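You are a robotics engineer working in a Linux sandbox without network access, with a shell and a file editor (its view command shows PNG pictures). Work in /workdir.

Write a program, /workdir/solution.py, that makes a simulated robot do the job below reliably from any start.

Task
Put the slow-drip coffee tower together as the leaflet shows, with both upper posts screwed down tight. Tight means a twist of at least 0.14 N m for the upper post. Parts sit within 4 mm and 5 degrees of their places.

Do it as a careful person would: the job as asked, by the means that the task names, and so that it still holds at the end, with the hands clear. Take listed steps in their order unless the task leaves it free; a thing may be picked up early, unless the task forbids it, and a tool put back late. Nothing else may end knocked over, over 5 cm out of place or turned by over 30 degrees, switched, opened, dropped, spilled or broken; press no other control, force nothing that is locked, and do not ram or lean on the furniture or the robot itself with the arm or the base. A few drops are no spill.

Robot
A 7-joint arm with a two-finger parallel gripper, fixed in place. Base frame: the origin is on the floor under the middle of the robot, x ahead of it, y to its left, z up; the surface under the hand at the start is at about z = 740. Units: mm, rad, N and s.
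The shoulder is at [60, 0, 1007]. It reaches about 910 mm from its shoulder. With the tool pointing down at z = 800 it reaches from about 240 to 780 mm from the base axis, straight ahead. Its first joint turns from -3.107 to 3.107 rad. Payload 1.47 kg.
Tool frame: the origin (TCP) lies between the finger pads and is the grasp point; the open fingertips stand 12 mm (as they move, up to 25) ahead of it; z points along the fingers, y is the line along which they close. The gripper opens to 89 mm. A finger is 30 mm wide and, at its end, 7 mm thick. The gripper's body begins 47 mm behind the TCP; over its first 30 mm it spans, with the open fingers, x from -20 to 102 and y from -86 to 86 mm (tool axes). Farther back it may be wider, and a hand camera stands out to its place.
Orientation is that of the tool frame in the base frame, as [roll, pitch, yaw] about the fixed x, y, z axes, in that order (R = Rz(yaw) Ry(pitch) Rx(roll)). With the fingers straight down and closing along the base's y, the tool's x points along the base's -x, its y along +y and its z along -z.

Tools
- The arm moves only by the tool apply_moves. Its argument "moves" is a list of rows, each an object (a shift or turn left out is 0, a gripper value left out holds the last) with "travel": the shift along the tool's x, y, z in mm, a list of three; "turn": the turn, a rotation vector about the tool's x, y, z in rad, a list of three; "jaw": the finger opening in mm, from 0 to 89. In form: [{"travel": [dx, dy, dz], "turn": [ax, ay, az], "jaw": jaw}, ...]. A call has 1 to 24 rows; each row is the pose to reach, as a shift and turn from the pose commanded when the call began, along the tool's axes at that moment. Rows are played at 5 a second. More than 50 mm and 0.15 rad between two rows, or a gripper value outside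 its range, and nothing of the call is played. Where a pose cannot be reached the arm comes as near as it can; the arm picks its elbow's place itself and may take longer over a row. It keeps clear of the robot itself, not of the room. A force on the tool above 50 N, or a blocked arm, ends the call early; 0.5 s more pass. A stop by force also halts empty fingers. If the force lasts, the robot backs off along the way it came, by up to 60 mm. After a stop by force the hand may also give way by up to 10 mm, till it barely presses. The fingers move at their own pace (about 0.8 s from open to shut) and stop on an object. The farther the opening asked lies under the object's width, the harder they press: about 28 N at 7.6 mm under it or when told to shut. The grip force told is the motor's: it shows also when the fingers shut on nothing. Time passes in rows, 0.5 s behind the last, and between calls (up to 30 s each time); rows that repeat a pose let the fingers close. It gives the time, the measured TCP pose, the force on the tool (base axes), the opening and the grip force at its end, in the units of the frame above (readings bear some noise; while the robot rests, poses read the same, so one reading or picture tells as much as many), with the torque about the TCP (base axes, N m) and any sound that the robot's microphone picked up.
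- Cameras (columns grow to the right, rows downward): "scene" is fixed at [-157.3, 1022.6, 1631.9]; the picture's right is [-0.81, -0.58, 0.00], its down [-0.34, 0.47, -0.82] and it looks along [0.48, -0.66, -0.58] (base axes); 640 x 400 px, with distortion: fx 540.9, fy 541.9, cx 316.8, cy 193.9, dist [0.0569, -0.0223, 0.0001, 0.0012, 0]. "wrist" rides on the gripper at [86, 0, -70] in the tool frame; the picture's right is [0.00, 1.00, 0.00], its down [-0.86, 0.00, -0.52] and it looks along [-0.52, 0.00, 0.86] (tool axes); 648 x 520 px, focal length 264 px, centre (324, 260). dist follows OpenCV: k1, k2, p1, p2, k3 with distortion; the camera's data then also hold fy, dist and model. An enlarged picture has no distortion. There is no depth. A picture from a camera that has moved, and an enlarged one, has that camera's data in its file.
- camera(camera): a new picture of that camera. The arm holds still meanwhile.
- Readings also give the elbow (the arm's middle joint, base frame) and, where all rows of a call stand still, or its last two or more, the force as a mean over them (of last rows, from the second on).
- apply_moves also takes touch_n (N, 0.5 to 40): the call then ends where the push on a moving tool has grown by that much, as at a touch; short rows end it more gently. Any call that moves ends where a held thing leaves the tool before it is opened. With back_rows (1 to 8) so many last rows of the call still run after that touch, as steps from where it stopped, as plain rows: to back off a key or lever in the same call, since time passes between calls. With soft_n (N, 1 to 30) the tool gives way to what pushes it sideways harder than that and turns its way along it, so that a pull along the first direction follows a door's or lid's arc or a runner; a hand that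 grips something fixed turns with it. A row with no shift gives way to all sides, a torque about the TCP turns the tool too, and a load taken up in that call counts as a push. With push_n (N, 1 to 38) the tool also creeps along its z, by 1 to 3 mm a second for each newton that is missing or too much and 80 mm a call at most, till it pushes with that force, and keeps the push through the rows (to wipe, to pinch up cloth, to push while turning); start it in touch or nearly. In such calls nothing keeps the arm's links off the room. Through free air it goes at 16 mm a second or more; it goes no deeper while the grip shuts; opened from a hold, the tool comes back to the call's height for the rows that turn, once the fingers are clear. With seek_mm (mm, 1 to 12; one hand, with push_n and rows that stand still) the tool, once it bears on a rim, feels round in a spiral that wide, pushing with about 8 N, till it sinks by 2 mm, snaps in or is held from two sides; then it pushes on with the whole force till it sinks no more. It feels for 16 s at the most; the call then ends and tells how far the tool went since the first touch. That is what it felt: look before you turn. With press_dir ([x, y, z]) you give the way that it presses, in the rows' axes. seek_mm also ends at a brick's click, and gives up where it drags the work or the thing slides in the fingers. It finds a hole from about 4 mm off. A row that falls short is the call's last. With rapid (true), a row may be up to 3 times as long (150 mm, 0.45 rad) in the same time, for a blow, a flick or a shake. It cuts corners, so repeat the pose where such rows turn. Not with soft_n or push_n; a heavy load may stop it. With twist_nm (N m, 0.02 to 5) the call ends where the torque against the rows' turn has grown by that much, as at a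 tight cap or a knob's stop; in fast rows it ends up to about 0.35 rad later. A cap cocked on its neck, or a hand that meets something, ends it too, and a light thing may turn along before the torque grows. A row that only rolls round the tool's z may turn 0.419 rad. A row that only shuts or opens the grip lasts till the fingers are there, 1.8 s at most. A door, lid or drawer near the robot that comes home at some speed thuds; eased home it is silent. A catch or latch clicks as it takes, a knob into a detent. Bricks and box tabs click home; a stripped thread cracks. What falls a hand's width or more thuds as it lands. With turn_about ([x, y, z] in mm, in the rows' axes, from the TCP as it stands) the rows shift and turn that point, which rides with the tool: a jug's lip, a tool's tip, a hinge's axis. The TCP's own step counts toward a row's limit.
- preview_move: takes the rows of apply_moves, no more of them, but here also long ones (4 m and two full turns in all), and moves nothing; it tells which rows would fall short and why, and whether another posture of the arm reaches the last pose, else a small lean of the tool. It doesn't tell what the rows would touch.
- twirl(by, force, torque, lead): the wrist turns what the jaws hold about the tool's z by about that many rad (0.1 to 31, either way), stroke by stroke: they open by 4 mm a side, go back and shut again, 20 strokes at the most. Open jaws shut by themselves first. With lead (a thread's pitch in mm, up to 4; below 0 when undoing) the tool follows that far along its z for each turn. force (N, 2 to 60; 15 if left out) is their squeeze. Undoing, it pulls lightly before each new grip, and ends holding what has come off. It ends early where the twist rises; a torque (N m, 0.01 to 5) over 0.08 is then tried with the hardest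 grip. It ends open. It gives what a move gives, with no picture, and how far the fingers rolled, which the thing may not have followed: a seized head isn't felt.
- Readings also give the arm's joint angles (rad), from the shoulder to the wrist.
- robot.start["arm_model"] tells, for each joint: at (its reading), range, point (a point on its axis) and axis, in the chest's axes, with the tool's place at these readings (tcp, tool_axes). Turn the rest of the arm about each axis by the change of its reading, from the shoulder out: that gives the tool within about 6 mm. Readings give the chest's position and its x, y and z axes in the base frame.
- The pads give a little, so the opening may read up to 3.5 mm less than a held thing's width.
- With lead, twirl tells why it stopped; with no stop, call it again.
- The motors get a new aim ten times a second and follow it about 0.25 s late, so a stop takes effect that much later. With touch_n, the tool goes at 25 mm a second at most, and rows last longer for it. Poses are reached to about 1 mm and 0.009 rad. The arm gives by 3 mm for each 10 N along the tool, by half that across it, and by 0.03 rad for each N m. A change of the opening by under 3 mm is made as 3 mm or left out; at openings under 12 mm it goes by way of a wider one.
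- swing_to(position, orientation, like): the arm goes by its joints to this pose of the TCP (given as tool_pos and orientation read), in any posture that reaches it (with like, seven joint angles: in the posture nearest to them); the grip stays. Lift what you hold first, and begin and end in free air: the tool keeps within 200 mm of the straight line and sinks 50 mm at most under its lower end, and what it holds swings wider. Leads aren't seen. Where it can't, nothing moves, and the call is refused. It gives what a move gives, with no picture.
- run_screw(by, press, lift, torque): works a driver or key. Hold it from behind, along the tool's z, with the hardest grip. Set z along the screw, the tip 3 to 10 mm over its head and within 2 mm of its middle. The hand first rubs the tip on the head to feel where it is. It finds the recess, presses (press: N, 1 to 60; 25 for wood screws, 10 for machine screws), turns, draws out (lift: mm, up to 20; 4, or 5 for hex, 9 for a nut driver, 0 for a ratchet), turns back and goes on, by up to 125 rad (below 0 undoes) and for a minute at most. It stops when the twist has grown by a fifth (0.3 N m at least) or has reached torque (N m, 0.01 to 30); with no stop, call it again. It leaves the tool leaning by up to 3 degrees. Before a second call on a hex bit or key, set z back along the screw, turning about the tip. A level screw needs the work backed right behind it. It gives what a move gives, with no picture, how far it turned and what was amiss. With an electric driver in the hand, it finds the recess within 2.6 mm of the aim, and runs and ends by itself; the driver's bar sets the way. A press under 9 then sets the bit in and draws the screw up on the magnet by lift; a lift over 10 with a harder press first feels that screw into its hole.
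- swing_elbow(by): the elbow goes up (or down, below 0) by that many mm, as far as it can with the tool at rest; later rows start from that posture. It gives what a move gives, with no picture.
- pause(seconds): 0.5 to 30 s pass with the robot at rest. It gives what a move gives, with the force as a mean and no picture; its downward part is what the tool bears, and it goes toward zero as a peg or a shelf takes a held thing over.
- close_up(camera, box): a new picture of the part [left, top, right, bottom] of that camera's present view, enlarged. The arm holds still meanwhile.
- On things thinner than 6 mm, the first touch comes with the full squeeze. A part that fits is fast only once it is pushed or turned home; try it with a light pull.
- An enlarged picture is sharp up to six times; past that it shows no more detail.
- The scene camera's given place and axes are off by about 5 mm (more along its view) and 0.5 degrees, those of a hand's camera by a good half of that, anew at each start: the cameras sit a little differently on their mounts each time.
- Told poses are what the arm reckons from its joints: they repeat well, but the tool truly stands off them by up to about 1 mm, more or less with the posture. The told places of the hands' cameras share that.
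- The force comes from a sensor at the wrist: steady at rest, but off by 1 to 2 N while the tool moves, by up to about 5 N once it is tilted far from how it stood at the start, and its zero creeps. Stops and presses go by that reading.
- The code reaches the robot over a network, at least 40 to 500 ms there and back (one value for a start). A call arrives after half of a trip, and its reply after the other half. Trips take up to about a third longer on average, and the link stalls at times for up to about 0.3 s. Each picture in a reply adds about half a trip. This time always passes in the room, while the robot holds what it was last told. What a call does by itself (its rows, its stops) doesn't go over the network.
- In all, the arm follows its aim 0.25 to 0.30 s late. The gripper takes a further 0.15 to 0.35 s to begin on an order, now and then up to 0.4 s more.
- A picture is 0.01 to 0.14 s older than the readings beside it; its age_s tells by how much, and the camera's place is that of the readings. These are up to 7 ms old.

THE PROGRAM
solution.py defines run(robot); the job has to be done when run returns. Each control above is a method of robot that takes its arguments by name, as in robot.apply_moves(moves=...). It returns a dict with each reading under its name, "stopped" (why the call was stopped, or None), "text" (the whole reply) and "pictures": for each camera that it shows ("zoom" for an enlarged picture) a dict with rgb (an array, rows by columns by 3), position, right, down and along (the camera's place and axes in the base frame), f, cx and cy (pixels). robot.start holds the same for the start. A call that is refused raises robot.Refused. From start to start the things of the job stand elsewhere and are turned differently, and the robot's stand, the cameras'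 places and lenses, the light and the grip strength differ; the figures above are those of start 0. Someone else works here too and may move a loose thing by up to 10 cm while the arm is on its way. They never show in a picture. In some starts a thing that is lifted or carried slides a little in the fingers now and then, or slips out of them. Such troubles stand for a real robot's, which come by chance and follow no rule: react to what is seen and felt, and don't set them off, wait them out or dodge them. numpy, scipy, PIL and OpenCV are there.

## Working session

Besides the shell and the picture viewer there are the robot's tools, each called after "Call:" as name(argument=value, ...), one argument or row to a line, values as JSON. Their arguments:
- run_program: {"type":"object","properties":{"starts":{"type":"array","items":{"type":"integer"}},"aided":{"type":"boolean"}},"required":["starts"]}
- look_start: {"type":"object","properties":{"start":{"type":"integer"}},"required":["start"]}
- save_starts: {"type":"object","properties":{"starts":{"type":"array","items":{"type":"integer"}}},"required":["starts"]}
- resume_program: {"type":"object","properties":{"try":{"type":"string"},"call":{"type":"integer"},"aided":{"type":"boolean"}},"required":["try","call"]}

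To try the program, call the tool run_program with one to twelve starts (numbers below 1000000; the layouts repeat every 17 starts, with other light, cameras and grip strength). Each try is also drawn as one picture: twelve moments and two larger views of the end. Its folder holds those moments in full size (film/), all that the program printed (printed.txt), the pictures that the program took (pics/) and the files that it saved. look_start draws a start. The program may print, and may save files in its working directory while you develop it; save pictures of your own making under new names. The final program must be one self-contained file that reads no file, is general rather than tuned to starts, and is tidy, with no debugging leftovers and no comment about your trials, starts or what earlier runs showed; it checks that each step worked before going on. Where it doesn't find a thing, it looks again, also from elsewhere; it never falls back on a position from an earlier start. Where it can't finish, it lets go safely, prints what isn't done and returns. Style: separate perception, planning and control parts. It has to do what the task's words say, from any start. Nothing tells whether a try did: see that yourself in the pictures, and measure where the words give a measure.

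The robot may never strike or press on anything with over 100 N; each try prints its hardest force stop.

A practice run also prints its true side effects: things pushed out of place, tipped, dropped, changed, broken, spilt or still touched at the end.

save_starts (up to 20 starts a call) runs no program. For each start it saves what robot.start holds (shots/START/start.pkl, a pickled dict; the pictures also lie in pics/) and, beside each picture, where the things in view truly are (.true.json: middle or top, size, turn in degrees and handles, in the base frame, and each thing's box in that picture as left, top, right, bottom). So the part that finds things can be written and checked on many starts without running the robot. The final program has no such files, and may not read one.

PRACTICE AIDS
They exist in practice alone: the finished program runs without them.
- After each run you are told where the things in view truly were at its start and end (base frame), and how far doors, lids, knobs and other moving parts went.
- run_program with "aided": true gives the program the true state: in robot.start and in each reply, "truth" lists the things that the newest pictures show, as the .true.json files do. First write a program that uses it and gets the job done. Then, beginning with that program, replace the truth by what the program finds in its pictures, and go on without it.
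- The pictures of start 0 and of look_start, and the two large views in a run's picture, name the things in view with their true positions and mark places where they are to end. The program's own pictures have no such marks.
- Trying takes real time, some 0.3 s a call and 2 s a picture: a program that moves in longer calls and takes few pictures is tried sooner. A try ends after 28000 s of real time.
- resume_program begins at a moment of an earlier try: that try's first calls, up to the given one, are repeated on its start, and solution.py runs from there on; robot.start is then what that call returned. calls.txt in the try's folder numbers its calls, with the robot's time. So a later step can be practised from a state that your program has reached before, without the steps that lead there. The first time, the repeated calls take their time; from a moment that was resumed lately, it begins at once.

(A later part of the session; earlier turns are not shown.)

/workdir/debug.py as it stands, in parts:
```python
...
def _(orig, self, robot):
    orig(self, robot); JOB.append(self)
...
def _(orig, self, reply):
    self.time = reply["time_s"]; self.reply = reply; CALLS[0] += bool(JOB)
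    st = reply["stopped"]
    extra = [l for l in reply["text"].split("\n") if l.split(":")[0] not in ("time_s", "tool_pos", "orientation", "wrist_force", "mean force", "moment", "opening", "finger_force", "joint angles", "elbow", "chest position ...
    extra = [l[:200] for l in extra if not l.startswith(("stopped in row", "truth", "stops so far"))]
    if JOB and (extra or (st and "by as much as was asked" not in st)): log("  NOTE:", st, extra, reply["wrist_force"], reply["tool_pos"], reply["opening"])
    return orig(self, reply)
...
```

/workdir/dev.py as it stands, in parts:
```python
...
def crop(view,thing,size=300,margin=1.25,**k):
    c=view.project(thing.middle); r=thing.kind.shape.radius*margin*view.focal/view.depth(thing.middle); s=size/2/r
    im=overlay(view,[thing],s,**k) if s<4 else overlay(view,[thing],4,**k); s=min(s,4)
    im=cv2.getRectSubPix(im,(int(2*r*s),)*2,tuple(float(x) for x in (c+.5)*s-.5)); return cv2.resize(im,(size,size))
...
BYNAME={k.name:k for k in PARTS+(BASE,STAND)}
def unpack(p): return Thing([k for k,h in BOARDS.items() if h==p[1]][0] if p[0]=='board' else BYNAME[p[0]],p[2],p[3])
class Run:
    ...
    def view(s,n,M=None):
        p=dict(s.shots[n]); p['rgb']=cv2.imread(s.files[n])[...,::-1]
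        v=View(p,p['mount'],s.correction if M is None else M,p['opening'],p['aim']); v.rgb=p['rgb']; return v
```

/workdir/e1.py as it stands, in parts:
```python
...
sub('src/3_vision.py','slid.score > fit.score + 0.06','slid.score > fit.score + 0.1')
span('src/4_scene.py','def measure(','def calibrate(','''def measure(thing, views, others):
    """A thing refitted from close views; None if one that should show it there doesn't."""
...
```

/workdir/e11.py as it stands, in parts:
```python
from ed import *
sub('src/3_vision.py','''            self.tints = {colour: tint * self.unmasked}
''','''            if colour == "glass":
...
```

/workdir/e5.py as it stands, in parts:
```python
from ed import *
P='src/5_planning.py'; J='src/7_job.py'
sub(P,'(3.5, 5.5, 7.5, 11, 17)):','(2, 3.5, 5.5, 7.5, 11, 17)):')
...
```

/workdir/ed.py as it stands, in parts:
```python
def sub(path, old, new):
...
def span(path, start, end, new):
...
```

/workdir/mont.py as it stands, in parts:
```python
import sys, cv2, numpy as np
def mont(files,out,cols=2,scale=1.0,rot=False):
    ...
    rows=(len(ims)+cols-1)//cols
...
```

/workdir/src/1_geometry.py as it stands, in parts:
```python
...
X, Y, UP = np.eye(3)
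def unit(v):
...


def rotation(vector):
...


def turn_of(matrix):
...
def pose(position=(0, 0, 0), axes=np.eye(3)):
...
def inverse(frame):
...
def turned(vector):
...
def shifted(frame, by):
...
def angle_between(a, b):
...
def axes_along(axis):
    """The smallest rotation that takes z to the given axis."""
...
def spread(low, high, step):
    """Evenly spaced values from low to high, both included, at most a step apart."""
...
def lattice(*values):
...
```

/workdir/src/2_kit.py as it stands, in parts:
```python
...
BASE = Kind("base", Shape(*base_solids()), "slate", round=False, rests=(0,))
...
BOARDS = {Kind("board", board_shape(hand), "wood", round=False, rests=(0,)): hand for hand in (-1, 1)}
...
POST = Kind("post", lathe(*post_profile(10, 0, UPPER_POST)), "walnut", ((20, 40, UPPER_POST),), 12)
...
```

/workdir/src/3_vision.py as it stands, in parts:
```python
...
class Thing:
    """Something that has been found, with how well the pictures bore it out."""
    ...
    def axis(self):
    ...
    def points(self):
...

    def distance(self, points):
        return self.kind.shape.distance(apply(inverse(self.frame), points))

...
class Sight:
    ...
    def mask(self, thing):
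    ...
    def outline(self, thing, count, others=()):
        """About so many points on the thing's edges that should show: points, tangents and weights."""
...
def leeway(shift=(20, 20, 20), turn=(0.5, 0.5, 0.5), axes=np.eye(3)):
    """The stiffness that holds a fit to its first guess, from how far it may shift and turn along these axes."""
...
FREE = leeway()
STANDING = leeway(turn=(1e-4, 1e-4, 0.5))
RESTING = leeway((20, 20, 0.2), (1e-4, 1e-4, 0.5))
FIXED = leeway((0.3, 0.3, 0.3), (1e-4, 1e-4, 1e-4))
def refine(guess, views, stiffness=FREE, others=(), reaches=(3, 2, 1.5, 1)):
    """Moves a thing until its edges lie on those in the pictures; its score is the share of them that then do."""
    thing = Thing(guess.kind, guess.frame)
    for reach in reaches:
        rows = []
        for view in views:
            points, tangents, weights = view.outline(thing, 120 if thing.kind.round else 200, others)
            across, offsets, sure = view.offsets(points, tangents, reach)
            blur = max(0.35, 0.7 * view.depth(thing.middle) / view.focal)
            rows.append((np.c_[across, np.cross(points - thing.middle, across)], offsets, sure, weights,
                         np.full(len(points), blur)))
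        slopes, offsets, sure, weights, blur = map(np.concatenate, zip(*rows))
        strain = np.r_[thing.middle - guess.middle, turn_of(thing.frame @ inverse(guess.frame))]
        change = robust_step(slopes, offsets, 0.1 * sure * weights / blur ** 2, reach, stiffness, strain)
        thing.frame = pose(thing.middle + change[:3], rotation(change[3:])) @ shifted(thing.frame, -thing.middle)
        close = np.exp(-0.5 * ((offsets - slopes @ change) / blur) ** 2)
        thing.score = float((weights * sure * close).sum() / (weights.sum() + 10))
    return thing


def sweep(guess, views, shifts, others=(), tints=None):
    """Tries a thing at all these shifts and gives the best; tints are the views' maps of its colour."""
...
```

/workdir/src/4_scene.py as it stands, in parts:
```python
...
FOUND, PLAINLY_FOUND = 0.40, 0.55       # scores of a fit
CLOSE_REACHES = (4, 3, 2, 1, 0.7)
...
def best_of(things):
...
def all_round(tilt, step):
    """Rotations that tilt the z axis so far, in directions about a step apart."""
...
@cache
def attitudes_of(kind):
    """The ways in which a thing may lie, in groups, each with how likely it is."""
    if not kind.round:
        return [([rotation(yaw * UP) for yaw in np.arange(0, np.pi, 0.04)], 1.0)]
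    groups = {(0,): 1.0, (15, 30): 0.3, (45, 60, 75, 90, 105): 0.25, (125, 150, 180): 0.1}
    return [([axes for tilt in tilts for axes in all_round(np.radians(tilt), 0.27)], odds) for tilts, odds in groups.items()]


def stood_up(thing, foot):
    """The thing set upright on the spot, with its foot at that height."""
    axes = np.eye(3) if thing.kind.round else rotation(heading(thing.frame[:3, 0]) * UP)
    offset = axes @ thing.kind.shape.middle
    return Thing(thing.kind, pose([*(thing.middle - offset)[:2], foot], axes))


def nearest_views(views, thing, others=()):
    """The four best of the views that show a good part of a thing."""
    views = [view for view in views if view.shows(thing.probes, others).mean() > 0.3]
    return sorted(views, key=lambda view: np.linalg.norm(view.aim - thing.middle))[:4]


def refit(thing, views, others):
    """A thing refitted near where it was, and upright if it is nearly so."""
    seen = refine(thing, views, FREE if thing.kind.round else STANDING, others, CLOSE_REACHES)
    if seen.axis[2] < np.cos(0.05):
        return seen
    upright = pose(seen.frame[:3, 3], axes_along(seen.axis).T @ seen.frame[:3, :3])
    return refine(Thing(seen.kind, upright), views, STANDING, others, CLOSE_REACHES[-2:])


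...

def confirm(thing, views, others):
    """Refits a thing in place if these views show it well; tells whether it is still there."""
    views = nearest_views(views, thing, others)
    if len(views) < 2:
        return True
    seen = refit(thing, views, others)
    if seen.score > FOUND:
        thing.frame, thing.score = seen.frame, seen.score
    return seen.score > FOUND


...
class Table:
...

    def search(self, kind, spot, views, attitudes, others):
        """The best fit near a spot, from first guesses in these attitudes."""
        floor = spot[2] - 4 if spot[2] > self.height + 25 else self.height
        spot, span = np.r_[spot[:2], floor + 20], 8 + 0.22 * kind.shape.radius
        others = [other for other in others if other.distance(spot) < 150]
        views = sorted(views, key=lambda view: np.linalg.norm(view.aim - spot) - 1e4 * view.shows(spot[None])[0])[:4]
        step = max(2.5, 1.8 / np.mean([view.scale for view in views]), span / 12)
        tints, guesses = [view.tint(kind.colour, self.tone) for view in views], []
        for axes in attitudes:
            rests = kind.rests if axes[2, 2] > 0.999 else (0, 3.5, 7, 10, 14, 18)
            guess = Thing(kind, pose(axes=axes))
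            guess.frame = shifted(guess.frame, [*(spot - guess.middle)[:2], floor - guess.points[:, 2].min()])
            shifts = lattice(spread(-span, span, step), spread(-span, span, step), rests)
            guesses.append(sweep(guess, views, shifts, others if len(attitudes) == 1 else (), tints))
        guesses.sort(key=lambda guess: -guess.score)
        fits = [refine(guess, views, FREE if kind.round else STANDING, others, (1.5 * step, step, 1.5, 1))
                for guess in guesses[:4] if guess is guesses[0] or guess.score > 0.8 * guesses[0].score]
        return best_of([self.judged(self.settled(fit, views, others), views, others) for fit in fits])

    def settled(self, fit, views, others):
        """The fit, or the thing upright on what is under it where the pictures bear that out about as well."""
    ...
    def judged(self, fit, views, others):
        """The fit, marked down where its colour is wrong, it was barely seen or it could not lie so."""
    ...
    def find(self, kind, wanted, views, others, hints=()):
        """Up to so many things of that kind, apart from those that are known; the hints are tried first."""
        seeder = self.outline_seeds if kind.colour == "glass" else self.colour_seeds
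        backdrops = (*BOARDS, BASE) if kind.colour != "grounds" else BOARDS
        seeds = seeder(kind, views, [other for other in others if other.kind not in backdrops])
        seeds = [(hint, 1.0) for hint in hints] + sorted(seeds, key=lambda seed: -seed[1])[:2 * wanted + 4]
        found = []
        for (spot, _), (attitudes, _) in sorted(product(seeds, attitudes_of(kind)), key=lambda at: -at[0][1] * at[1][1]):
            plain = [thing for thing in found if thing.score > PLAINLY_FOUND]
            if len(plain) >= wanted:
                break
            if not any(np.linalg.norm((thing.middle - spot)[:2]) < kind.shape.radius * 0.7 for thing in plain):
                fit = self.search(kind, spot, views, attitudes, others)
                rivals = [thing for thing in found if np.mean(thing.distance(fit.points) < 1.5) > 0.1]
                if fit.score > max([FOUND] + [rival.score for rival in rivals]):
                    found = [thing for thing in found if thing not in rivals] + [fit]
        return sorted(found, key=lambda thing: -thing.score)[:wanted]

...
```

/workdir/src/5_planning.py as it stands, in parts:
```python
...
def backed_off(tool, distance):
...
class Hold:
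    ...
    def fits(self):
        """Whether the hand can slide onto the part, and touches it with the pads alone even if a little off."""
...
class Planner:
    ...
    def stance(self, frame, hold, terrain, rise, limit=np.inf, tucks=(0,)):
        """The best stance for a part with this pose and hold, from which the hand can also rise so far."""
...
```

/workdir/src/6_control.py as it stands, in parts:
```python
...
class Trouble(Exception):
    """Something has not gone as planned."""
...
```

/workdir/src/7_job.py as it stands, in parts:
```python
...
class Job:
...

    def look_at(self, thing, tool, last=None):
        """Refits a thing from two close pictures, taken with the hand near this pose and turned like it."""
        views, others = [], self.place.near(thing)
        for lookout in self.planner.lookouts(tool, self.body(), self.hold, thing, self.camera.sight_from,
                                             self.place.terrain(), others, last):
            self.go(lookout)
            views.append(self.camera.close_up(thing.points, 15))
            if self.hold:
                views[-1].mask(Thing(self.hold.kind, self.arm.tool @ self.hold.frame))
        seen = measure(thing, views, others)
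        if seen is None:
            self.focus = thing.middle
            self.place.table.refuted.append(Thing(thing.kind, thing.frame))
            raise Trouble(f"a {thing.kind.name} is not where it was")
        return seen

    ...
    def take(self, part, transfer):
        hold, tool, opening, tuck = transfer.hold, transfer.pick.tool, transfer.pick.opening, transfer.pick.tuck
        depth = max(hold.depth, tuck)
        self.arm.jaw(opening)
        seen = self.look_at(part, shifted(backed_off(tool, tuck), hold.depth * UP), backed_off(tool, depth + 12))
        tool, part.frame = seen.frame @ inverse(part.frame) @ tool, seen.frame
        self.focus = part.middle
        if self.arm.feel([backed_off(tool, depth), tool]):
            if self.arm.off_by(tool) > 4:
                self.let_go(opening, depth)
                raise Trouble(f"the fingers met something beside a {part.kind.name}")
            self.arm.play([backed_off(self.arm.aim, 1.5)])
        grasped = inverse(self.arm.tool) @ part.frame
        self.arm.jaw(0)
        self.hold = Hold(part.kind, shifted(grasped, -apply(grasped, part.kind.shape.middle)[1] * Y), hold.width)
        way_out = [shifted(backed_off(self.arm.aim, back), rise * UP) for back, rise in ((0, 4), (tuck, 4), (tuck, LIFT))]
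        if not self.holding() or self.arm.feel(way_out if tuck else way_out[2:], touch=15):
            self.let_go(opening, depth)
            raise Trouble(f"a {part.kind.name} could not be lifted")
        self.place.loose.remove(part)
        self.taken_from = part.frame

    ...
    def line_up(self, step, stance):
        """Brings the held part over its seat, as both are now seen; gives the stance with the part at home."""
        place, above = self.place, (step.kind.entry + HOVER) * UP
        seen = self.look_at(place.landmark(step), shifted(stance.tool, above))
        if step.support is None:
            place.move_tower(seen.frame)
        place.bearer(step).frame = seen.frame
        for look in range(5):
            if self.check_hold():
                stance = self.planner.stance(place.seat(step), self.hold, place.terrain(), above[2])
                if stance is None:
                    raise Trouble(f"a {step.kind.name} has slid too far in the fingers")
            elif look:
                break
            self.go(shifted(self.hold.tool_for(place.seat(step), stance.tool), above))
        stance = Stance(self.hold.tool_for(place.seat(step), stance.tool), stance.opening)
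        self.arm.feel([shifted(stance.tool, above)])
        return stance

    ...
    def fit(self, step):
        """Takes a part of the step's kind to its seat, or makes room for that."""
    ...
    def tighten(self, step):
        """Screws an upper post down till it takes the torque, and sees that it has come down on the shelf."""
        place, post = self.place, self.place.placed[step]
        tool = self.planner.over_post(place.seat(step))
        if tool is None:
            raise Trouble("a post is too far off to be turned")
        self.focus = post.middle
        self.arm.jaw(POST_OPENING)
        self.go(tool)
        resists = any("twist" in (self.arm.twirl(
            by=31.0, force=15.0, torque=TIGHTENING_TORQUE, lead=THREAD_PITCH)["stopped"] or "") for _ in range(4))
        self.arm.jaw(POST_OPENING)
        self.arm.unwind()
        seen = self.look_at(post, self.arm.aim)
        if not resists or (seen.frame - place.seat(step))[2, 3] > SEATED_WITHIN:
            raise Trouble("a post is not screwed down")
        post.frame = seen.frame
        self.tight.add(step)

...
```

```bash
cd /workdir && cat debug.py inject.py dev.py show.sh t26.py t28.py t15.py; ls runs; nproc
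```

```text
# ---- development hooks
import pickle, time, traceback, os
np.set_printoptions(precision=2, suppress=True, linewidth=170)
LOG = open("log.txt", "w"); SHOTS = []; JOB = []; DEPTH = [0]; DUMPS = []
def log(*a):
    print(f"[{JOB[0].arm.time if JOB else 0:.0f} {time.process_time():.0f} c{CALLS[0]}]", *a, file=LOG, flush=True)
CALLS = [0]
def wrap(cls, name):
    def deco(f):
        orig = getattr(cls, name)
        setattr(cls, name, lambda *a, **k: f(orig, *a, **k))
    return deco
def gwrap(name):
    def deco(f):
        orig = globals()[name]
        globals()[name] = lambda *a, **k: f(orig, *a, **k)
    return deco
@wrap(Job, "__init__")
def _(orig, self, robot):
    orig(self, robot); JOB.append(self)
@wrap(Arm, "note")
def _(orig, self, reply):
    self.time = reply["time_s"]; self.reply = reply; CALLS[0] += bool(JOB)
    st = reply["stopped"]
    extra = [l for l in reply["text"].split("\n") if l.split(":")[0] not in ("time_s", "tool_pos", "orientation", "wrist_force", "mean force", "moment", "opening", "finger_force", "joint angles", "elbow", "chest position", "chest axes", "stopped", "joints allow a turn about the tool's z of") and not l.endswith("can: row 1")]
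    extra = [l[:200] for l in extra if not l.startswith(("stopped in row", "truth", "stops so far"))]
    if JOB and (extra or (st and "by as much as was asked" not in st)): log("  NOTE:", st, extra, reply["wrist_force"], reply["tool_pos"], reply["opening"])
    return orig(self, reply)
@wrap(View, "__init__")
def _(orig, self, picture, mount, correction, opening, aim):
    orig(self, picture, mount, correction, opening, aim); self.number = len(SHOTS); CALLS[0] += 1
    j = JOB[0]
    SHOTS.append({**{k: v for k, v in picture.items() if k != "rgb"}, "mount": mount, "opening": opening, "aim": aim, "q": j.arm.joints, "hold": j.hold and (j.hold.kind.name, j.hold.frame)})
def brief(t): return f"{t.kind.name} {t.middle.round(1)} tilt {np.degrees(angle_between(t.axis, UP)):.1f} score {t.score:.2f}"
def pack(t): return (t.kind.name, BOARDS.get(t.kind, 0), t.frame, t.score)
def state():
    j = JOB[0]; w = j.place
    return dict(correction=j.camera.correction, table={**w.table.__dict__, "refuted": []}, base=pack(w.base), boards=[pack(t) for t in w.boards], loose=[pack(t) for t in w.loose],
                placed=[(s.kind.name, s.along, s.height, pack(t)) for s, t in w.placed.items()], mount=j.camera.mount, tight=[s.along for s in j.tight])
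FITS = []
def dump(name, **more):
    pickle.dump(dict(truth=TRUTH, shots=SHOTS, fits=FITS, start={k: v for k, v in JOB[0].arm.robot.start.items() if k != "pictures"}, **state(), **more), open(name, "wb"))
@wrap(Workplace, "review")
def _(orig, self, views):
    n = len(DUMPS); DUMPS.append(n); dump(f"before{n}.pkl", views=[v.number for v in views]); known = self.things()
    orig(self, views); log(f"review {n} views {views[0].number}-{views[-1].number} base", self.base.frame[:3, 3], "mount", JOB[0].camera.correction[:3, 3], "missing", [k.name for k in PARTS if self.missing(k)])
    for t in self.things():
        if t not in known and t.kind not in BOARDS or n == 0: log("    new", brief(t))
    for t in known:
        if t not in self.things() and t.kind not in BOARDS: log("    gone", brief(t))
    if n == 0: dump("survey.pkl")
    try:
        for t in truths(views).values():
            if t["name"].split()[-1] in [k.name for k in PARTS] and min(np.linalg.norm(o.middle - t["centre"]) for o in self.things()) > 5: log("    UNKNOWN", t["name"], t["centre"], t["yaw"], t["tilt"])
        if not JOB[0].pending():
            for t in truths(views).values(): log("    TRUE", t["name"], apply(inverse(self.base.frame), np.array(t["centre"])).round(1), t["tilt"])
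    except Exception: log(traceback.format_exc(), str(TRUTH.get(views[0].number))[:300])
def truths(views):
    lists = [TRUTH.get(v.number) or [] for v in views]
    return {(t["name"], tuple(t["centre"])): t for l in lists for t in (l["things"] if isinstance(l, dict) else l) if "centre" in t}
@wrap(Workplace, "has_left_its_seat")
def _(orig, self, step, views):
    r = orig(self, step, views); part = self.placed[step]; others = self.near(part); vs = nearest_views(views, part, others)
    if len(vs) > 1 and (r or not JOB[0].pending()): log("    left", r, step.kind.name, step.along, f"there {refine(part, vs, FIXED, others, (2, 1)).score:.2f}", diff(part, refit(part, vs, others)))
    return r
@wrap(Job, "set_down")
def _(orig, self, frame, stance):
    log("  set down", frame[:3, 3], frame[:3, 2]); return orig(self, frame, stance)
@wrap(Arm, "seek")
def _(orig, self, home, push):
    r = orig(self, home, push); log("    SEEK", push, "to", (self.tool - home)[:3, 3], self.opening); return r
def diff(a, b): return f"d {b.middle - a.middle} {np.degrees(turn_of(b.frame @ inverse(a.frame))).round(1)} score {b.score:.2f}"
@gwrap("measure")
def _(orig, thing, views, others):
    r = orig(thing, views, others); FITS.append(("measure", [v.number for v in views], pack(r or thing), [pack(o) for o in others]))
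    log("    measure", thing.kind.name, [v.number for v in views], r and diff(thing, r)); return r
@gwrap("refit_in_hand")
def _(orig, held, view):
    r = orig(held, view); FITS.append(("hand", [view.number], pack(r), [pack(held)])); R = view.tool[:3, :3]
    big = np.linalg.norm(r.points - held.points, axis=1).max() > 2.5
    log("    SLID" if big else "    hand", view.number, f"d {(r.middle - held.middle) @ R} {np.degrees(turn_of(r.frame @ inverse(held.frame)) @ R).round(1)} score {r.score:.2f}"); return r
@wrap(Workplace, "is_seated")
def _(orig, self, step, part, slack=1):
    r = orig(self, step, part, slack)
    if slack == 1 and part not in self.loose and step not in self.placed: log("    seated", r, diff(Thing(step.kind, self.seat(step)), part))
    return r
@wrap(Job, "fit")
def _(orig, self, step):
    log("STEP", step.kind.name, step.along); return orig(self, step)
@wrap(Job, "take")
def _(orig, self, part, tr):
    h = tr.hold; log(f"  take {brief(part)} costs {h.cost:.1f} {tr.pick.cost:.1f} {tr.place.cost:.1f} foot {h.frame[:3, 3]} ax {h.frame[:3, 2]}")
    orig(self, part, tr); log("    taken", self.arm.opening)
@wrap(Arm, "lower")
def _(orig, self, home):
    a, c = (self.tool - home)[:3, 3], CALLS[0]; r = orig(self, home); log("    lower from", a, "to", (self.tool - home)[:3, 3], "calls", CALLS[0] - c, self.opening); return r
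@wrap(Job, "feel_plate")
def _(orig, self):
    r = orig(self); log("plate felt", round(r - PLATE, 2), "seen", self.place.base.frame[2, 3].round(2)); return r
@wrap(Job, "report")
def _(orig, self, trouble):
    log("TROUBLE", trouble, self.arm.tool[:3, 3], self.arm.opening); DUMPS.append(0); dump(f"trouble{len(DUMPS)}.pkl")
    TROUBLES.append(str(trouble))
    if len(TROUBLES) > MAXT[0] or (len(TROUBLES) > 3 and len(set(TROUBLES[-4:])) == 1 and "slipped" not in TROUBLES[-1]): raise RuntimeError("too many troubles")
TROUBLES = []; MAXT = [14]
@wrap(Arm, "swing")
def _(orig, self, tool, joints):
    q = self.joints; r = orig(self, tool, joints)
    if not r or np.abs(q - joints).max() > 0.45 and JOB[0].has_bearings: log("    swing", r, q, joints)
    return r
TRUTH = {}
@wrap(Camera, "close_up")
def _(orig, self, points, border):
    if type(self.robot).__name__ != "R":
        class R:
            wrapped = True
            def __init__(s, r): s.r = r
            def __getattr__(s, n): return getattr(s.r, n)
            def close_up(s, **k):
                reply = s.r.close_up(**k); TRUTH[len(SHOTS)] = reply.get("truth"); return reply
        self.robot = R(self.robot)
    return orig(self, points, border)
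_run = run
def run(robot):
    try: _run(robot)
    except Exception: log(traceback.format_exc()); print(traceback.format_exc()[-120:])
    finally: dump("end.pkl"); log("end"); print(len(TROUBLES), "troubles")

# ---- practice only: opens the fingers on purpose to exercise the recovery
RNG = [None]; FUSE = [None]; DROPPED = Counter(); MAXT[0] = 45
class Dropper:
    def __init__(s, r): s.r = r
    def __getattr__(s, n): return getattr(s.r, n)
    def apply_moves(s, moves, **k):
        if FUSE[0] is None or k or "jaw" in moves[0] or not JOB[0].hold: return s.r.apply_moves(moves=moves, **k)
        if FUSE[0] >= len(moves):
            FUSE[0] -= len(moves); return s.r.apply_moves(moves=moves, **k)
        n, FUSE[0] = FUSE[0], None
        moves = [dict(m) for m in moves[:n + 3]]; moves[n]["jaw"] = min(89, JOB[0].hold.width + 14)
        s.r.apply_moves(moves=moves); reply = s.r.apply_moves(moves=[{"jaw": 0.0}]); log("  INJECT", JOB[0].hold.kind.name, reply["tool_pos"])
        return {**reply, "stopped": "injected slipped"}
@wrap(Job, "take")
def _(orig, self, part, tr):
    if RNG[0] is None: RNG[0] = np.random.default_rng(int(abs(self.place.base.frame[0, 3]) * 1000)); self.arm.robot = Dropper(self.arm.robot)
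    FUSE[0] = None; orig(self, part, tr); step = self.pending()[0]
    if not DROPPED[step] and RNG[0].random() < 0.55: DROPPED[step] += 1; FUSE[0] = int(RNG[0].integers(1, 22))
import glob, pickle, json, time, sys, os
os.environ.setdefault('OPENBLAS_NUM_THREADS','1')
for _f in sorted(glob.glob('/workdir/src/[0-9]_*.py')): exec(compile(open(_f).read(),_f,'exec'))
from mont import mont
np.set_printoptions(precision=2,suppress=True,linewidth=170)
_a=np.arcsin(0.5172); MOUNT=pose([85.65,0,-70.35],np.c_[[0,1,0],[-np.cos(_a),0,-np.sin(_a)],[-np.sin(_a),0,np.cos(_a)]])
def mkview(p,M=np.eye(4),dist=400):
    v=View(p,MOUNT,M,p.get('opening',88.7),p['aim'] if 'aim' in p else np.array(p['position'])+dist*np.array(p['along'])); v.rgb=p['rgb']; return v
def load(s):
    V,T,S=pickle.load(open(f'/workdir/data/v{s}.pkl','rb')); return dict(V),T,S
def geo(name):
    p=json.load(open(f'/workdir/geo/{name}.json')); p['rgb']=cv2.imread(f'/workdir/geo/{name}.png')[...,::-1]; return p
def overlay(view,things,scale=1,others=(),masked=True,dot=10):
    im=cv2.resize(view.rgb[...,::-1],None,fx=scale,fy=scale,interpolation=cv2.INTER_CUBIC)
    for t in things:
        P,_,w=view.outline(t,150 if t.kind.round else 300,others)
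        for (u,v),ww in zip((view.project(P)+0.5)*scale-0.5,w): cv2.circle(im,(int(u*16),int(v*16)),dot,(0,255,0) if ww>.9 else (255,0,255),-1,cv2.LINE_AA,4)
    return im
def crop(view,thing,size=300,margin=1.25,**k):
    c=view.project(thing.middle); r=thing.kind.shape.radius*margin*view.focal/view.depth(thing.middle); s=size/2/r
    im=overlay(view,[thing],s,**k) if s<4 else overlay(view,[thing],4,**k); s=min(s,4)
    im=cv2.getRectSubPix(im,(int(2*r*s),)*2,tuple(float(x) for x in (c+.5)*s-.5)); return cv2.resize(im,(size,size))
KINDS={'tower base':BASE,'drip server':SERVER,'server funnel':FUNNEL,'grounds cylinder':CYLINDER,'drip spreader':SPREADER,'drip valve':VALVE,'water globe':GLOBE,'globe lid':LID,'post finial':FINIAL,'tower shelf':SHELF}
BYNAME={k.name:k for k in PARTS+(BASE,STAND)}
def unpack(p): return Thing([k for k,h in BOARDS.items() if h==p[1]][0] if p[0]=='board' else BYNAME[p[0]],p[2],p[3])
class Run:
    def __init__(s,d,name='end'):
        s.d=d=glob.glob(f'/workdir/runs/*{d}')[-1]; s.__dict__.update(pickle.load(open(f'{d}/{name}.pkl','rb')))
        s.files=sorted((f for f in glob.glob(d+'/pics/*.png') if not os.path.basename(f).startswith('000')),key=lambda f:int(os.path.basename(f).split('_')[0]))
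        t=Table.__new__(Table); t.__dict__.update(s.table); s.table=t
        s.base=unpack(s.base); s.boards=[unpack(p) for p in s.boards]; s.loose=[unpack(p) for p in s.loose]; s.placed=[unpack(p[3]) for p in s.placed]
    def view(s,n,M=None):
        p=dict(s.shots[n]); p['rgb']=cv2.imread(s.files[n])[...,::-1]
        v=View(p,p['mount'],s.correction if M is None else M,p['opening'],p['aim']); v.rgb=p['rgb']; return v
grep "INJECT\|TROUBLE\|UNKNOWN\|  new\|gone\|review\|set down\|left True\|^[A-Za-z]*Error\|SLID\|SEEK" $1/log.txt | awk '/review 0/{skip=1;next} /review|INJECT|TROUBLE|SLID|SEEK|set down/{skip=0} !skip' | grep -v "injected slipped" | grep -v "review.*missing \[\]" | sed 's/ base \[.*missing/ missing/; s/ [0-9]* c[0-9]*\]/]/; s/a move fell short (stopped in row [0-9]*: the held thing left the tool[^)]*)/LOST/; s/  */ /g' | cut -c1-110
from dev import *
# t26.py run dump kind x,y,z : why a search fails
d,name,kind,p=sys.argv[1:5]; r=Run(d,name); kind=BYNAME[kind]; p=np.array(eval(p),float); vs=[r.view(n) for n in r.views]; T=r.table
others=[t for t in [r.base]+r.boards+r.loose+r.placed if not (t.kind is kind and np.linalg.norm(t.middle-p)<40)]
c=np.unravel_index(np.linalg.norm(FLOOR_PLAN[...,:2]-p[:2],axis=2).argmin(),T.top.shape); print('top',T.top[c],'surr',T.surroundings[c],len(vs),'views')
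seeder=T.outline_seeds if kind.colour=='glass' else T.colour_seeds
S=sorted(seeder(kind,vs,[o for o in others if o.kind not in BOARDS and o.kind is not BASE]),key=lambda s:-s[1]); print([(int(np.linalg.norm((s-p)[:2])),round(float(v),2)) for s,v in S[:12]],len(S))
s=min(S,key=lambda s:np.linalg.norm((s[0]-p)[:2]))[0]
for spot in (s,p*[1,1,0]):
  for att,_ in attitudes_of(kind):
    t0=time.time(); f=T.search(kind,spot,vs,att,others); print('  ',(f.middle-p).round(),round(np.degrees(angle_between(f.axis,UP))),round(f.score,2),f'{time.time()-t0:.1f}s',end=';')
  print()
from dev import *
def f(a):
    d,truth=a
    r=Run(d,'survey'); b=Run(d,'before0'); vs=[r.view(n) for n in b.views]; T=r.table
    P=[t.middle for t in r.loose if t.kind is SERVER]+truth
    oth=[t for t in r.loose if PARTS.index(t.kind)<PARTS.index(SERVER)]+[r.base]; t0=time.time()
    S=sorted(T.colour_seeds(SERVER,vs,oth),key=lambda s:-s[1])
    return d[4:]+f' {time.time()-t0:.0f}s '+str([next(((i,round(float(v),2),int(np.linalg.norm((s-p)[:2]))) for i,(s,v) in enumerate(S) if np.linalg.norm((s-p)[:2])<22),None) for p in P])+str([round(float(v),2) for s,v in S[:6]])
import multiprocessing as mp
with mp.Pool(2) as p:
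    for o in p.imap(f,[(d,[]) for d in ('015_start0','015_start6','015_start7','015_start8','017_start1','017_start2','017_start3','017_start4','018_start5','018_start9')]+[('018_start10',[np.array([200,436,770])])]): print(o)
from dev import *
# t15.py size run:view run:view ... : crops round the fitted thing
size=int(sys.argv[1]); ims=[]; R={}
for a in sys.argv[2:]:
    d,n,*m=a.split(':'); n=int(n); r=R.setdefault(d,None) or Run(d); R[d]=r
    for kind,nums,t,oth in r.fits:
        if n in nums:
            t=unpack(t); oth=[unpack(o) for o in oth] if kind=='measure' else []
            v=r.view(n); h=r.shots[n]['hold']
            if h and kind=='measure': v.mask(Thing(BYNAME[h[0]],v.tool@h[1]))
            ims.append(crop(v,t,size,float(m[0]) if m else 1.4,others=oth,dot=14))
            print(a,t.kind.name,round(refine(t,[v],FIXED,oth,(1,)).score,2), v.outline(t,120,oth)[2].sum(),end='; ')
c=max(1,1300//size)
while len(ims)%c and len(ims)>c: ims.append(0*ims[0])
cv2.imwrite('tmp/a.png',np.vstack([np.hstack(ims[i:i+c]) for i in range(0,len(ims),c)]))
002_start0
003_start0
004_start0
005_start0
006_start0
007_start0
007_start1
007_start7
008_start10
008_start11
008_start12
008_start13
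008_start14
008_start2
008_start3
008_start4
008_start5
008_start6
008_start8
008_start9
009_start15
009_start16
010_start0
010_start6
011_start0
012_start0
013_start0
013_start1
013_start2
013_start3
013_start4
013_start5
013_start6
013_start7
014_start0
015_start0
015_start6
015_start7
015_start8
016_start0
017_start1
017_start2
017_start3
017_start4
018_start10
018_start5
018_start9
2
```

```bash
cd /workdir && cat ed.py && cat > tmp/edit1.py <<'EOF'
from ed import *
F='src/4_scene.py'
span(F,'@cache\ndef attitudes_of','def stood_up','''@cache
def attitudes_of(kind):
    """The ways in which a thing may lie, in groups, each with how likely it is."""
    if not kind.round:
        groups = {(0,): 1.0, (-0.4, -0.2, 0.2, 0.4): 0.25} if kind.grips else {(0,): 1.0}
        return [([rotation(yaw * UP) @ rotation(roll * X) for roll, yaw in product(rolls, np.arange(0, np.pi, 0.04))], odds)
                for rolls, odds in groups.items()]
    groups = {(0,): 1.0, (15, 30): 0.3, (45, 60, 75, 90, 105): 0.25, (125, 150, 180): 0.1}
    step = min(0.27, 8 / kind.shape.radius)
    return [([axes for tilt in np.radians(tilts) for axes in all_round(tilt, step)], odds) for tilts, odds in groups.items()]


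def turned_over(thing):
    """The thing end over end, on the spot."""
    middle = thing.kind.shape.middle
    return Thing(thing.kind, thing.frame @ pose(middle, rotation(np.pi * X)) @ pose(-middle))


''')
span(F,'def refit(','def confirm','''def refit(thing, views, others, stiffness=FREE):
    """A thing refitted near where it was, and upright unless the pictures speak against that."""
    stiffness = stiffness if thing.kind.grips else LEVEL
    seen = refine(thing, views, stiffness, others, CLOSE_REACHES)
    if seen.score < PLAINLY_FOUND:
        nearby = sweep(thing, views, lattice(*2 * [spread(-8, 8, 1.5)], [0]), others)
        seen = max(seen, refine(nearby, views, stiffness, others, CLOSE_REACHES[1:]),
                   key=lambda fit: fit.score + 0.05 * (fit is seen))
    if stiffness is not FREE or seen.axis[2] < np.cos(0.12):
        return seen
    upright = refine(stood_up(seen, seen.middle[2] - seen.kind.shape.middle[2]), views, STANDING, others, CLOSE_REACHES[-3:])
    return upright if upright.score > seen.score - 0.06 else seen


def bears_out(seen, thing):
    """Whether a fit is good enough; one that stays where the thing was needs less to go on."""
    return seen.score > FOUND * (0.75 if np.linalg.norm(seen.points - thing.points, axis=1).max() < 3.5 else 1)


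def measure(thing, views, others, stiffness):
    """A thing refitted from close views; None if one that should show it there doesn't."""
    views = [view for view in views if view.outline(thing, 120, others)[2].sum() > 15]
    if not views:
        return None
    seen = refit(thing, views, others, stiffness)
    scores = [refine(seen, [view], FIXED, others, (1,)).score for view in views]
    return seen if bears_out(seen, thing) and min(scores) > 0.5 * FOUND else None


''')
sub(F,'''    if seen.score > FOUND:
        thing.frame, thing.score = seen.frame, seen.score
    return seen.score > FOUND
''','''    if not bears_out(seen, thing):
        return False
    thing.frame, thing.score = seen.frame, seen.score
    return True
''')
sub(F,'''        fits = [refine(guess, views, FREE if kind.round else STANDING, others, (1.5 * step, step, 1.5, 1))
                for guess in guesses[:4] if guess is guesses[0] or guess.score > 0.8 * guesses[0].score]
''','''        fits = [refine(guess, views, FREE if kind.grips else STANDING, others, (1.5 * step, step, 1.5, 1))
                for guess in guesses[:4] if guess is guesses[0] or guess.score > 0.8 * guesses[0].score]
        if abs(best_of(fits).axis[2]) < 0.7:
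            fits.append(refine(turned_over(best_of(fits)), views, FREE, others, (1.5 * step, step, 1.5, 1)))
''')
sub(F,'''        seeder = self.outline_seeds if kind.colour == "glass" else self.colour_seeds
        backdrops = (*BOARDS, BASE) if kind.colour != "grounds" else BOARDS
        seeds = seeder(kind, views, [other for other in others if other.kind not in backdrops])
        seeds = [(hint, 1.0) for hint in hints] + sorted(seeds, key=lambda seed: -seed[1])[:2 * wanted + 4]
        found = []
''','''        seeds, found = [(hint, 1.0) for hint in hints] + self.seeds(kind, 2 * wanted + 4, views, others), []
''')
sub(F,'''    def search(self''','''    def seeds(self, kind, count, views, others):
        """The likeliest spots for that kind of thing: so many by its colour and, for glass, as many by its outline."""
        backdrops = (*BOARDS, BASE) if kind.colour != "grounds" else BOARDS
        others, seeds = [other for other in others if other.kind not in backdrops], []
        for seeder in [self.outline_seeds] * (kind.colour == "glass") + [self.colour_seeds]:
            enough = len(seeds) + count
            for spot, votes in sorted(seeder(kind, views, others), key=lambda seed: -seed[1]):
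                if len(seeds) < enough and all(np.linalg.norm(spot - known) > 10 for known, _ in seeds):
                    seeds.append((spot, votes))
        return seeds

    def search(self''')
sub('src/3_vision.py','RESTING = leeway(','LEVEL = leeway((20, 20, 1), (1e-4, 1e-4, 0.5))\nRESTING = leeway(')
J='src/7_job.py'
sub(J,'def look_at(self, thing, tool, last=None):','def look_at(self, thing, tool, stiffness, last=None):')
sub(J,'measure(thing, views, others)','measure(thing, views, others, stiffness)')
sub(J,'hold.depth * UP), backed_off(tool, depth + 12))','hold.depth * UP), FREE, backed_off(tool, depth + 12))')
sub(J,'shifted(stance.tool, above))\n        if step','shifted(stance.tool, above), LEVEL)\n        if step')
sub(J,'self.look_at(post, self.arm.aim)','self.look_at(post, self.arm.aim, STANDING)')
sub('debug.py','''def _(orig, thing, views, others):
    r = orig(thing, views, others);''','''def _(orig, thing, views, others, stiffness):
    r = orig(thing, views, others, stiffness);''')
EOF
python3 tmp/edit1.py 2>&1 || PYTHONPATH=. python3 tmp/edit1.py
```

```text
def sub(path, old, new):
    p='/workdir/'+path; s=open(p).read(); assert s.count(old)==1, (path, s.count(old), old[:70]); open(p,'w').write(s.replace(old,new))
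def span(path, start, end, new):
    p='/workdir/'+path; s=open(p).read(); assert s.count(start)==1, (path, s.count(start), start); i=s.index(start); j=s.index(end,i) if end else len(s); open(p,'w').write(s[:i]+new+s[j:])
```

```bash
cd /workdir && grep -c "turned_over" src/4_scene.py; cat > tmp/e.py <<'EOF'
from ed import *
F='src/4_scene.py'
sub(F,'''    upright = refine(stood_up(seen, seen.middle[2] - seen.kind.shape.middle[2]), views, STANDING, others, CLOSE_REACHES[-3:])
''','''    upright = refine(seen.turned(axes_along(seen.axis).T), views, STANDING, others, CLOSE_REACHES[-3:])
''')
span(F,'def turned_over','def stood_up','')
sub(F,'''        if abs(best_of(fits).axis[2]) < 0.7:
            fits.append(refine(turned_over(best_of(fits)), views, FREE, others, (1.5 * step, step, 1.5, 1)))
''','''        if abs(best_of(fits).axis[2]) < 0.7:
            end_over_end = best_of(fits).turned(rotation(np.pi * unit(np.cross(UP, best_of(fits).axis))))
            fits.append(refine(end_over_end, views, FREE, others, (1.5 * step, step, 1.5, 1)))
''')
V='src/3_vision.py'
sub(V,'''    def distance(self, points):
        return self.kind.shape.distance(apply''','''    def turned(self, turn):
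        """The thing turned about its middle."""
        return Thing(self.kind, pose(self.middle, turn) @ shifted(self.frame, -self.middle))

    def distance(self, points):
        return self.kind.shape.distance(apply''')
sub(V,'''        thing.frame = pose(thing.middle + change[:3], rotation(change[3:])) @ shifted(thing.frame, -thing.middle)
''','''        thing.frame = shifted(thing.turned(rotation(change[3:])).frame, change[:3])
''')
EOF
PYTHONPATH=. python3 tmp/e.py
cat > t26.py <<'EOF'
from dev import *
# t26.py run dump kind x,y,z : why a search fails
d,name,kind,p=sys.argv[1:5]; r=Run(d,name); kind=BYNAME[kind]; p=np.array(eval(p),float); vs=[r.view(n) for n in r.views]; T=r.table
others=[t for t in [r.base]+r.boards+r.loose+r.placed if not (t.kind is kind and np.linalg.norm(t.middle-p)<40)]
S=T.seeds(kind,6,vs,others); print([(int(np.linalg.norm((s-p)[:2])),round(float(v),2)) for s,v in S],len(S))
s=min(S,key=lambda s:np.linalg.norm((s[0]-p)[:2]))[0]
for spot in (s,p*[1,1,0]):
  for att,_ in attitudes_of(kind):
    t0=time.time(); f=T.search(kind,spot,vs,att,others); print('  ',(f.middle-p).round(),round(np.degrees(angle_between(f.axis,UP))),round(f.score,2),f'{time.time()-t0:.1f}s',end=';')
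  print()
EOF
python3 t26.py 018_start9 before10 post 287,584,750 & python3 t26.py 018_start9 before7 shelf 372,350,760; wait; python3 t26.py 018_start10 before0 server 200,436,770
```

```text
2
[(337, 0.76), (616, 0.68), (361, 0.54), (14, 0.49), (650, 0.48), (655, 0.47)] 6
   [ 6. -6. 43.] 0 0.22 0.2s;   [ 9. -6. 43.] 15 0.24 0.7s;   [ 4. -5. -1.] 91 0.66 3.4s;   [ 3. -8. 21.] 125 0.32 1.0s;
   [  0. -12.  43.] 0 0.2 0.1s;   [ 7. -7. 42.] 32 0.28 0.7s;   [-12. -17.  -1.] 89 0.56 3.1s;   [ 2. -8. 22.] 125 0.32 1.0s;
[(8, 0.26), (244, 0.07)] 2
   [ -0.   0. -10.] 15 0.78 1.8s;   [ -0.   0. -10.] 15 0.78 9.2s;
   [ -0.   0. -10.] 15 0.78 1.3s;   [ -0.   0. -10.] 15 0.78 8.0s;
[(422, 0.54), (233, 0.47), (285, 0.43), (517, 0.39), (110, 0.39), (537, 0.36), (417, 0.74), (185, 0.6), (73, 0.55), (16, 0.51), (152, 0.46), (625, 0.45)] 12
   [1. 2. 3.] 0 0.29 0.2s;   [-1.  0.  0.] 27 0.55 0.9s;   [-1. -1.  0.] 38 0.3 3.2s;   [ 1. -1.  5.] 126 0.27 1.4s;
   [1. 2. 3.] 0 0.29 0.2s;   [-1.  0.  0.] 27 0.55 0.9s;   [-2. -1.  2.] 42 0.28 3.2s;   [-4. -3. 10.] 154 0.29 1.3s;
```

```bash
cd /workdir && cat > tmp/e.py <<'EOF'
from ed import *
F='src/4_scene.py'
span(F,'''        if abs(best_of(fits).axis[2]) < 0.7:''','''        return best_of([self.judged''','''        fits.append(right_way_round(best_of(fits), views, others))
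''')
sub(F,'''def refit(thing''','''def right_way_round(fit, views, others):
    """The fit or, if it is lying and the pictures bear that out better, the thing end over end."""
    if abs(fit.axis[2]) > 0.7:
        return fit
    bulk, turn = fit.points.mean(0), rotation(np.pi * unit(np.cross(UP, fit.axis)))
    other = refine(Thing(fit.kind, pose(bulk, turn) @ shifted(fit.frame, -bulk)), views, FREE, others, CLOSE_REACHES)
    return other if other.score > fit.score + 0.03 else fit


def refit(thing''')
sub(F,'''    if stiffness is not FREE or seen.axis[2] < np.cos(0.12):
        return seen
''','''    if stiffness is not FREE or seen.axis[2] < np.cos(0.12):
        return right_way_round(seen, views, others)
''')
sub(F,'''        fits.append(right_way_round(best_of(fits), views, others))
        return best_of([self.judged(self.settled(fit, views, others), views, others) for fit in fits])
''','''        fits = [self.settled(right_way_round(fit, views, others), views, others) for fit in fits]
        return best_of([self.judged(fit, views, others) for fit in fits])
''')
J='src/7_job.py'
sub(J,'''        tool, part.frame = seen.frame @ inverse(part.frame) @ tool, seen.frame
        self.focus = part.middle
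''','''        motion, part.frame = seen.frame @ inverse(part.frame), seen.frame
        tool, self.focus = motion @ tool, part.middle
        if np.linalg.norm(turn_of(motion)) > 0.4:
            raise Trouble(f"a {part.kind.name} lies otherwise than it seemed to")
''')
EOF
PYTHONPATH=. python3 tmp/e.py
python3 t26.py 018_start9 before10 post 287,584,750
cat > t29.py <<'EOF'
from dev import *
# t29.py run : redo all 'measure' calls of a run with the present code
def f(a):
    d,lo,hi=a; r=Run(d); out=[]
    for kind,nums,t,oth in r.fits:
        if kind!='measure' or not nums or not lo<=nums[0]<=hi: continue
        t=unpack(t); oth=[unpack(o) for o in oth]; vs=[]
        for n in nums:
            v=r.view(n); h=r.shots[n]['hold']
            if h: v.mask(Thing(BYNAME[h[0]],v.tool@h[1]))
            vs.append(v)
        m=measure(t,vs,oth,LEVEL if h else FREE)
        if m is None or np.linalg.norm(m.points-t.points,axis=1).max()>1.0 or m.score<0.45: out.append(f"{d} {nums} {t.kind.name} was {t.score:.2f} "+(f"d {m.middle-t.middle} {np.degrees(turn_of(m.frame@inverse(t.frame))).round(1)} {m.score:.2f}" if m else 'None'))
    return out
import multiprocessing as mp
with mp.Pool(2) as p:
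    for o in p.imap(f,[(d,0,9999) for d in sys.argv[1:]]): print('\n'.join(o))
EOF
timeout 550 python3 t29.py 018_start9 017_start4
```

```text
[(337, 0.76), (616, 0.68), (361, 0.54), (14, 0.49), (650, 0.48), (655, 0.47)] 6
   [ 6. -6. 43.] 0 0.22 0.2s;   [ 9. -6. 43.] 15 0.24 0.8s;   [ 3. -5.  1.] 87 0.47 3.6s;   [ 3. -8. 21.] 125 0.32 1.3s;
   [  0. -12.  43.] 0 0.2 0.1s;   [ 7. -7. 42.] 32 0.28 0.7s;   [-12. -17.  -1.] 89 0.56 3.4s;   [ 2. -8. 22.] 125 0.32 1.3s;
018_start9 [256, 257] post was 0.41 d [0.11 0.04 0.06] [ 0.  -0.  -0.1] 0.42
018_start9 [258, 259] base was 0.00 None
018_start9 [267, 268] base was 0.00 d [-0.71 -0.65 -0.02] [-0.   0.  -1.1] 0.39
018_start9 [276, 277] base was 0.43 d [ 0.64 -0.08  0.  ] [0.  0.  0.4] 0.35
018_start9 [325, 326] cylinder was 0.00 d [-3.54  0.39  2.07] [-0.  0. -0.] 0.72
018_start9 [334, 335] cylinder was 0.00 d [-3.57  0.35  1.73] [-0.  0. -0.] 0.74
018_start9 [343, 344] cylinder was 0.00 d [-3.37  0.42  1.88] [-0. -0.  0.] 0.74
018_start9 [352, 353] cylinder was 0.00 d [-3.51  0.42  1.98] [-0. -0. -0.] 0.67
```

```bash
cd /workdir && cat > t30.py <<'EOF'
from dev import *
r=Run('018_start9','before10'); vs=[r.view(n) for n in r.views]; T=r.table; p=np.array([287,584,750.])
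others=[t for t in [r.base]+r.boards+r.loose+r.placed if not (t.kind is POST and np.linalg.norm(t.middle-p)<40)]
S=T.seeds(POST,6,vs,others); s=min(S,key=lambda s:np.linalg.norm((s[0]-p)[:2]))[0]
att=attitudes_of(POST)[2][0]; F=[T.search(POST,q,vs,att,others) for q in (s,p*[1,1,0])]
V=nearest_views(vs,F[0]); 
for f in F: print(f.middle,f.axis,f.score, refine(f,V,FREE,others,CLOSE_REACHES).score)
cv2.imwrite('tmp/a.png',np.vstack([np.hstack([crop(v,f,300,1.4,others=others) for v in V]) for f in F]))
EOF
python3 t30.py
```

```text
[290.06 578.66 750.58] [-0.79 -0.61  0.05] 0.46956872087849977 0.46348745603794794
[274.72 566.99 749.31] [-0.8  -0.6   0.01] 0.5570688408544652 0.5577788514712275
```

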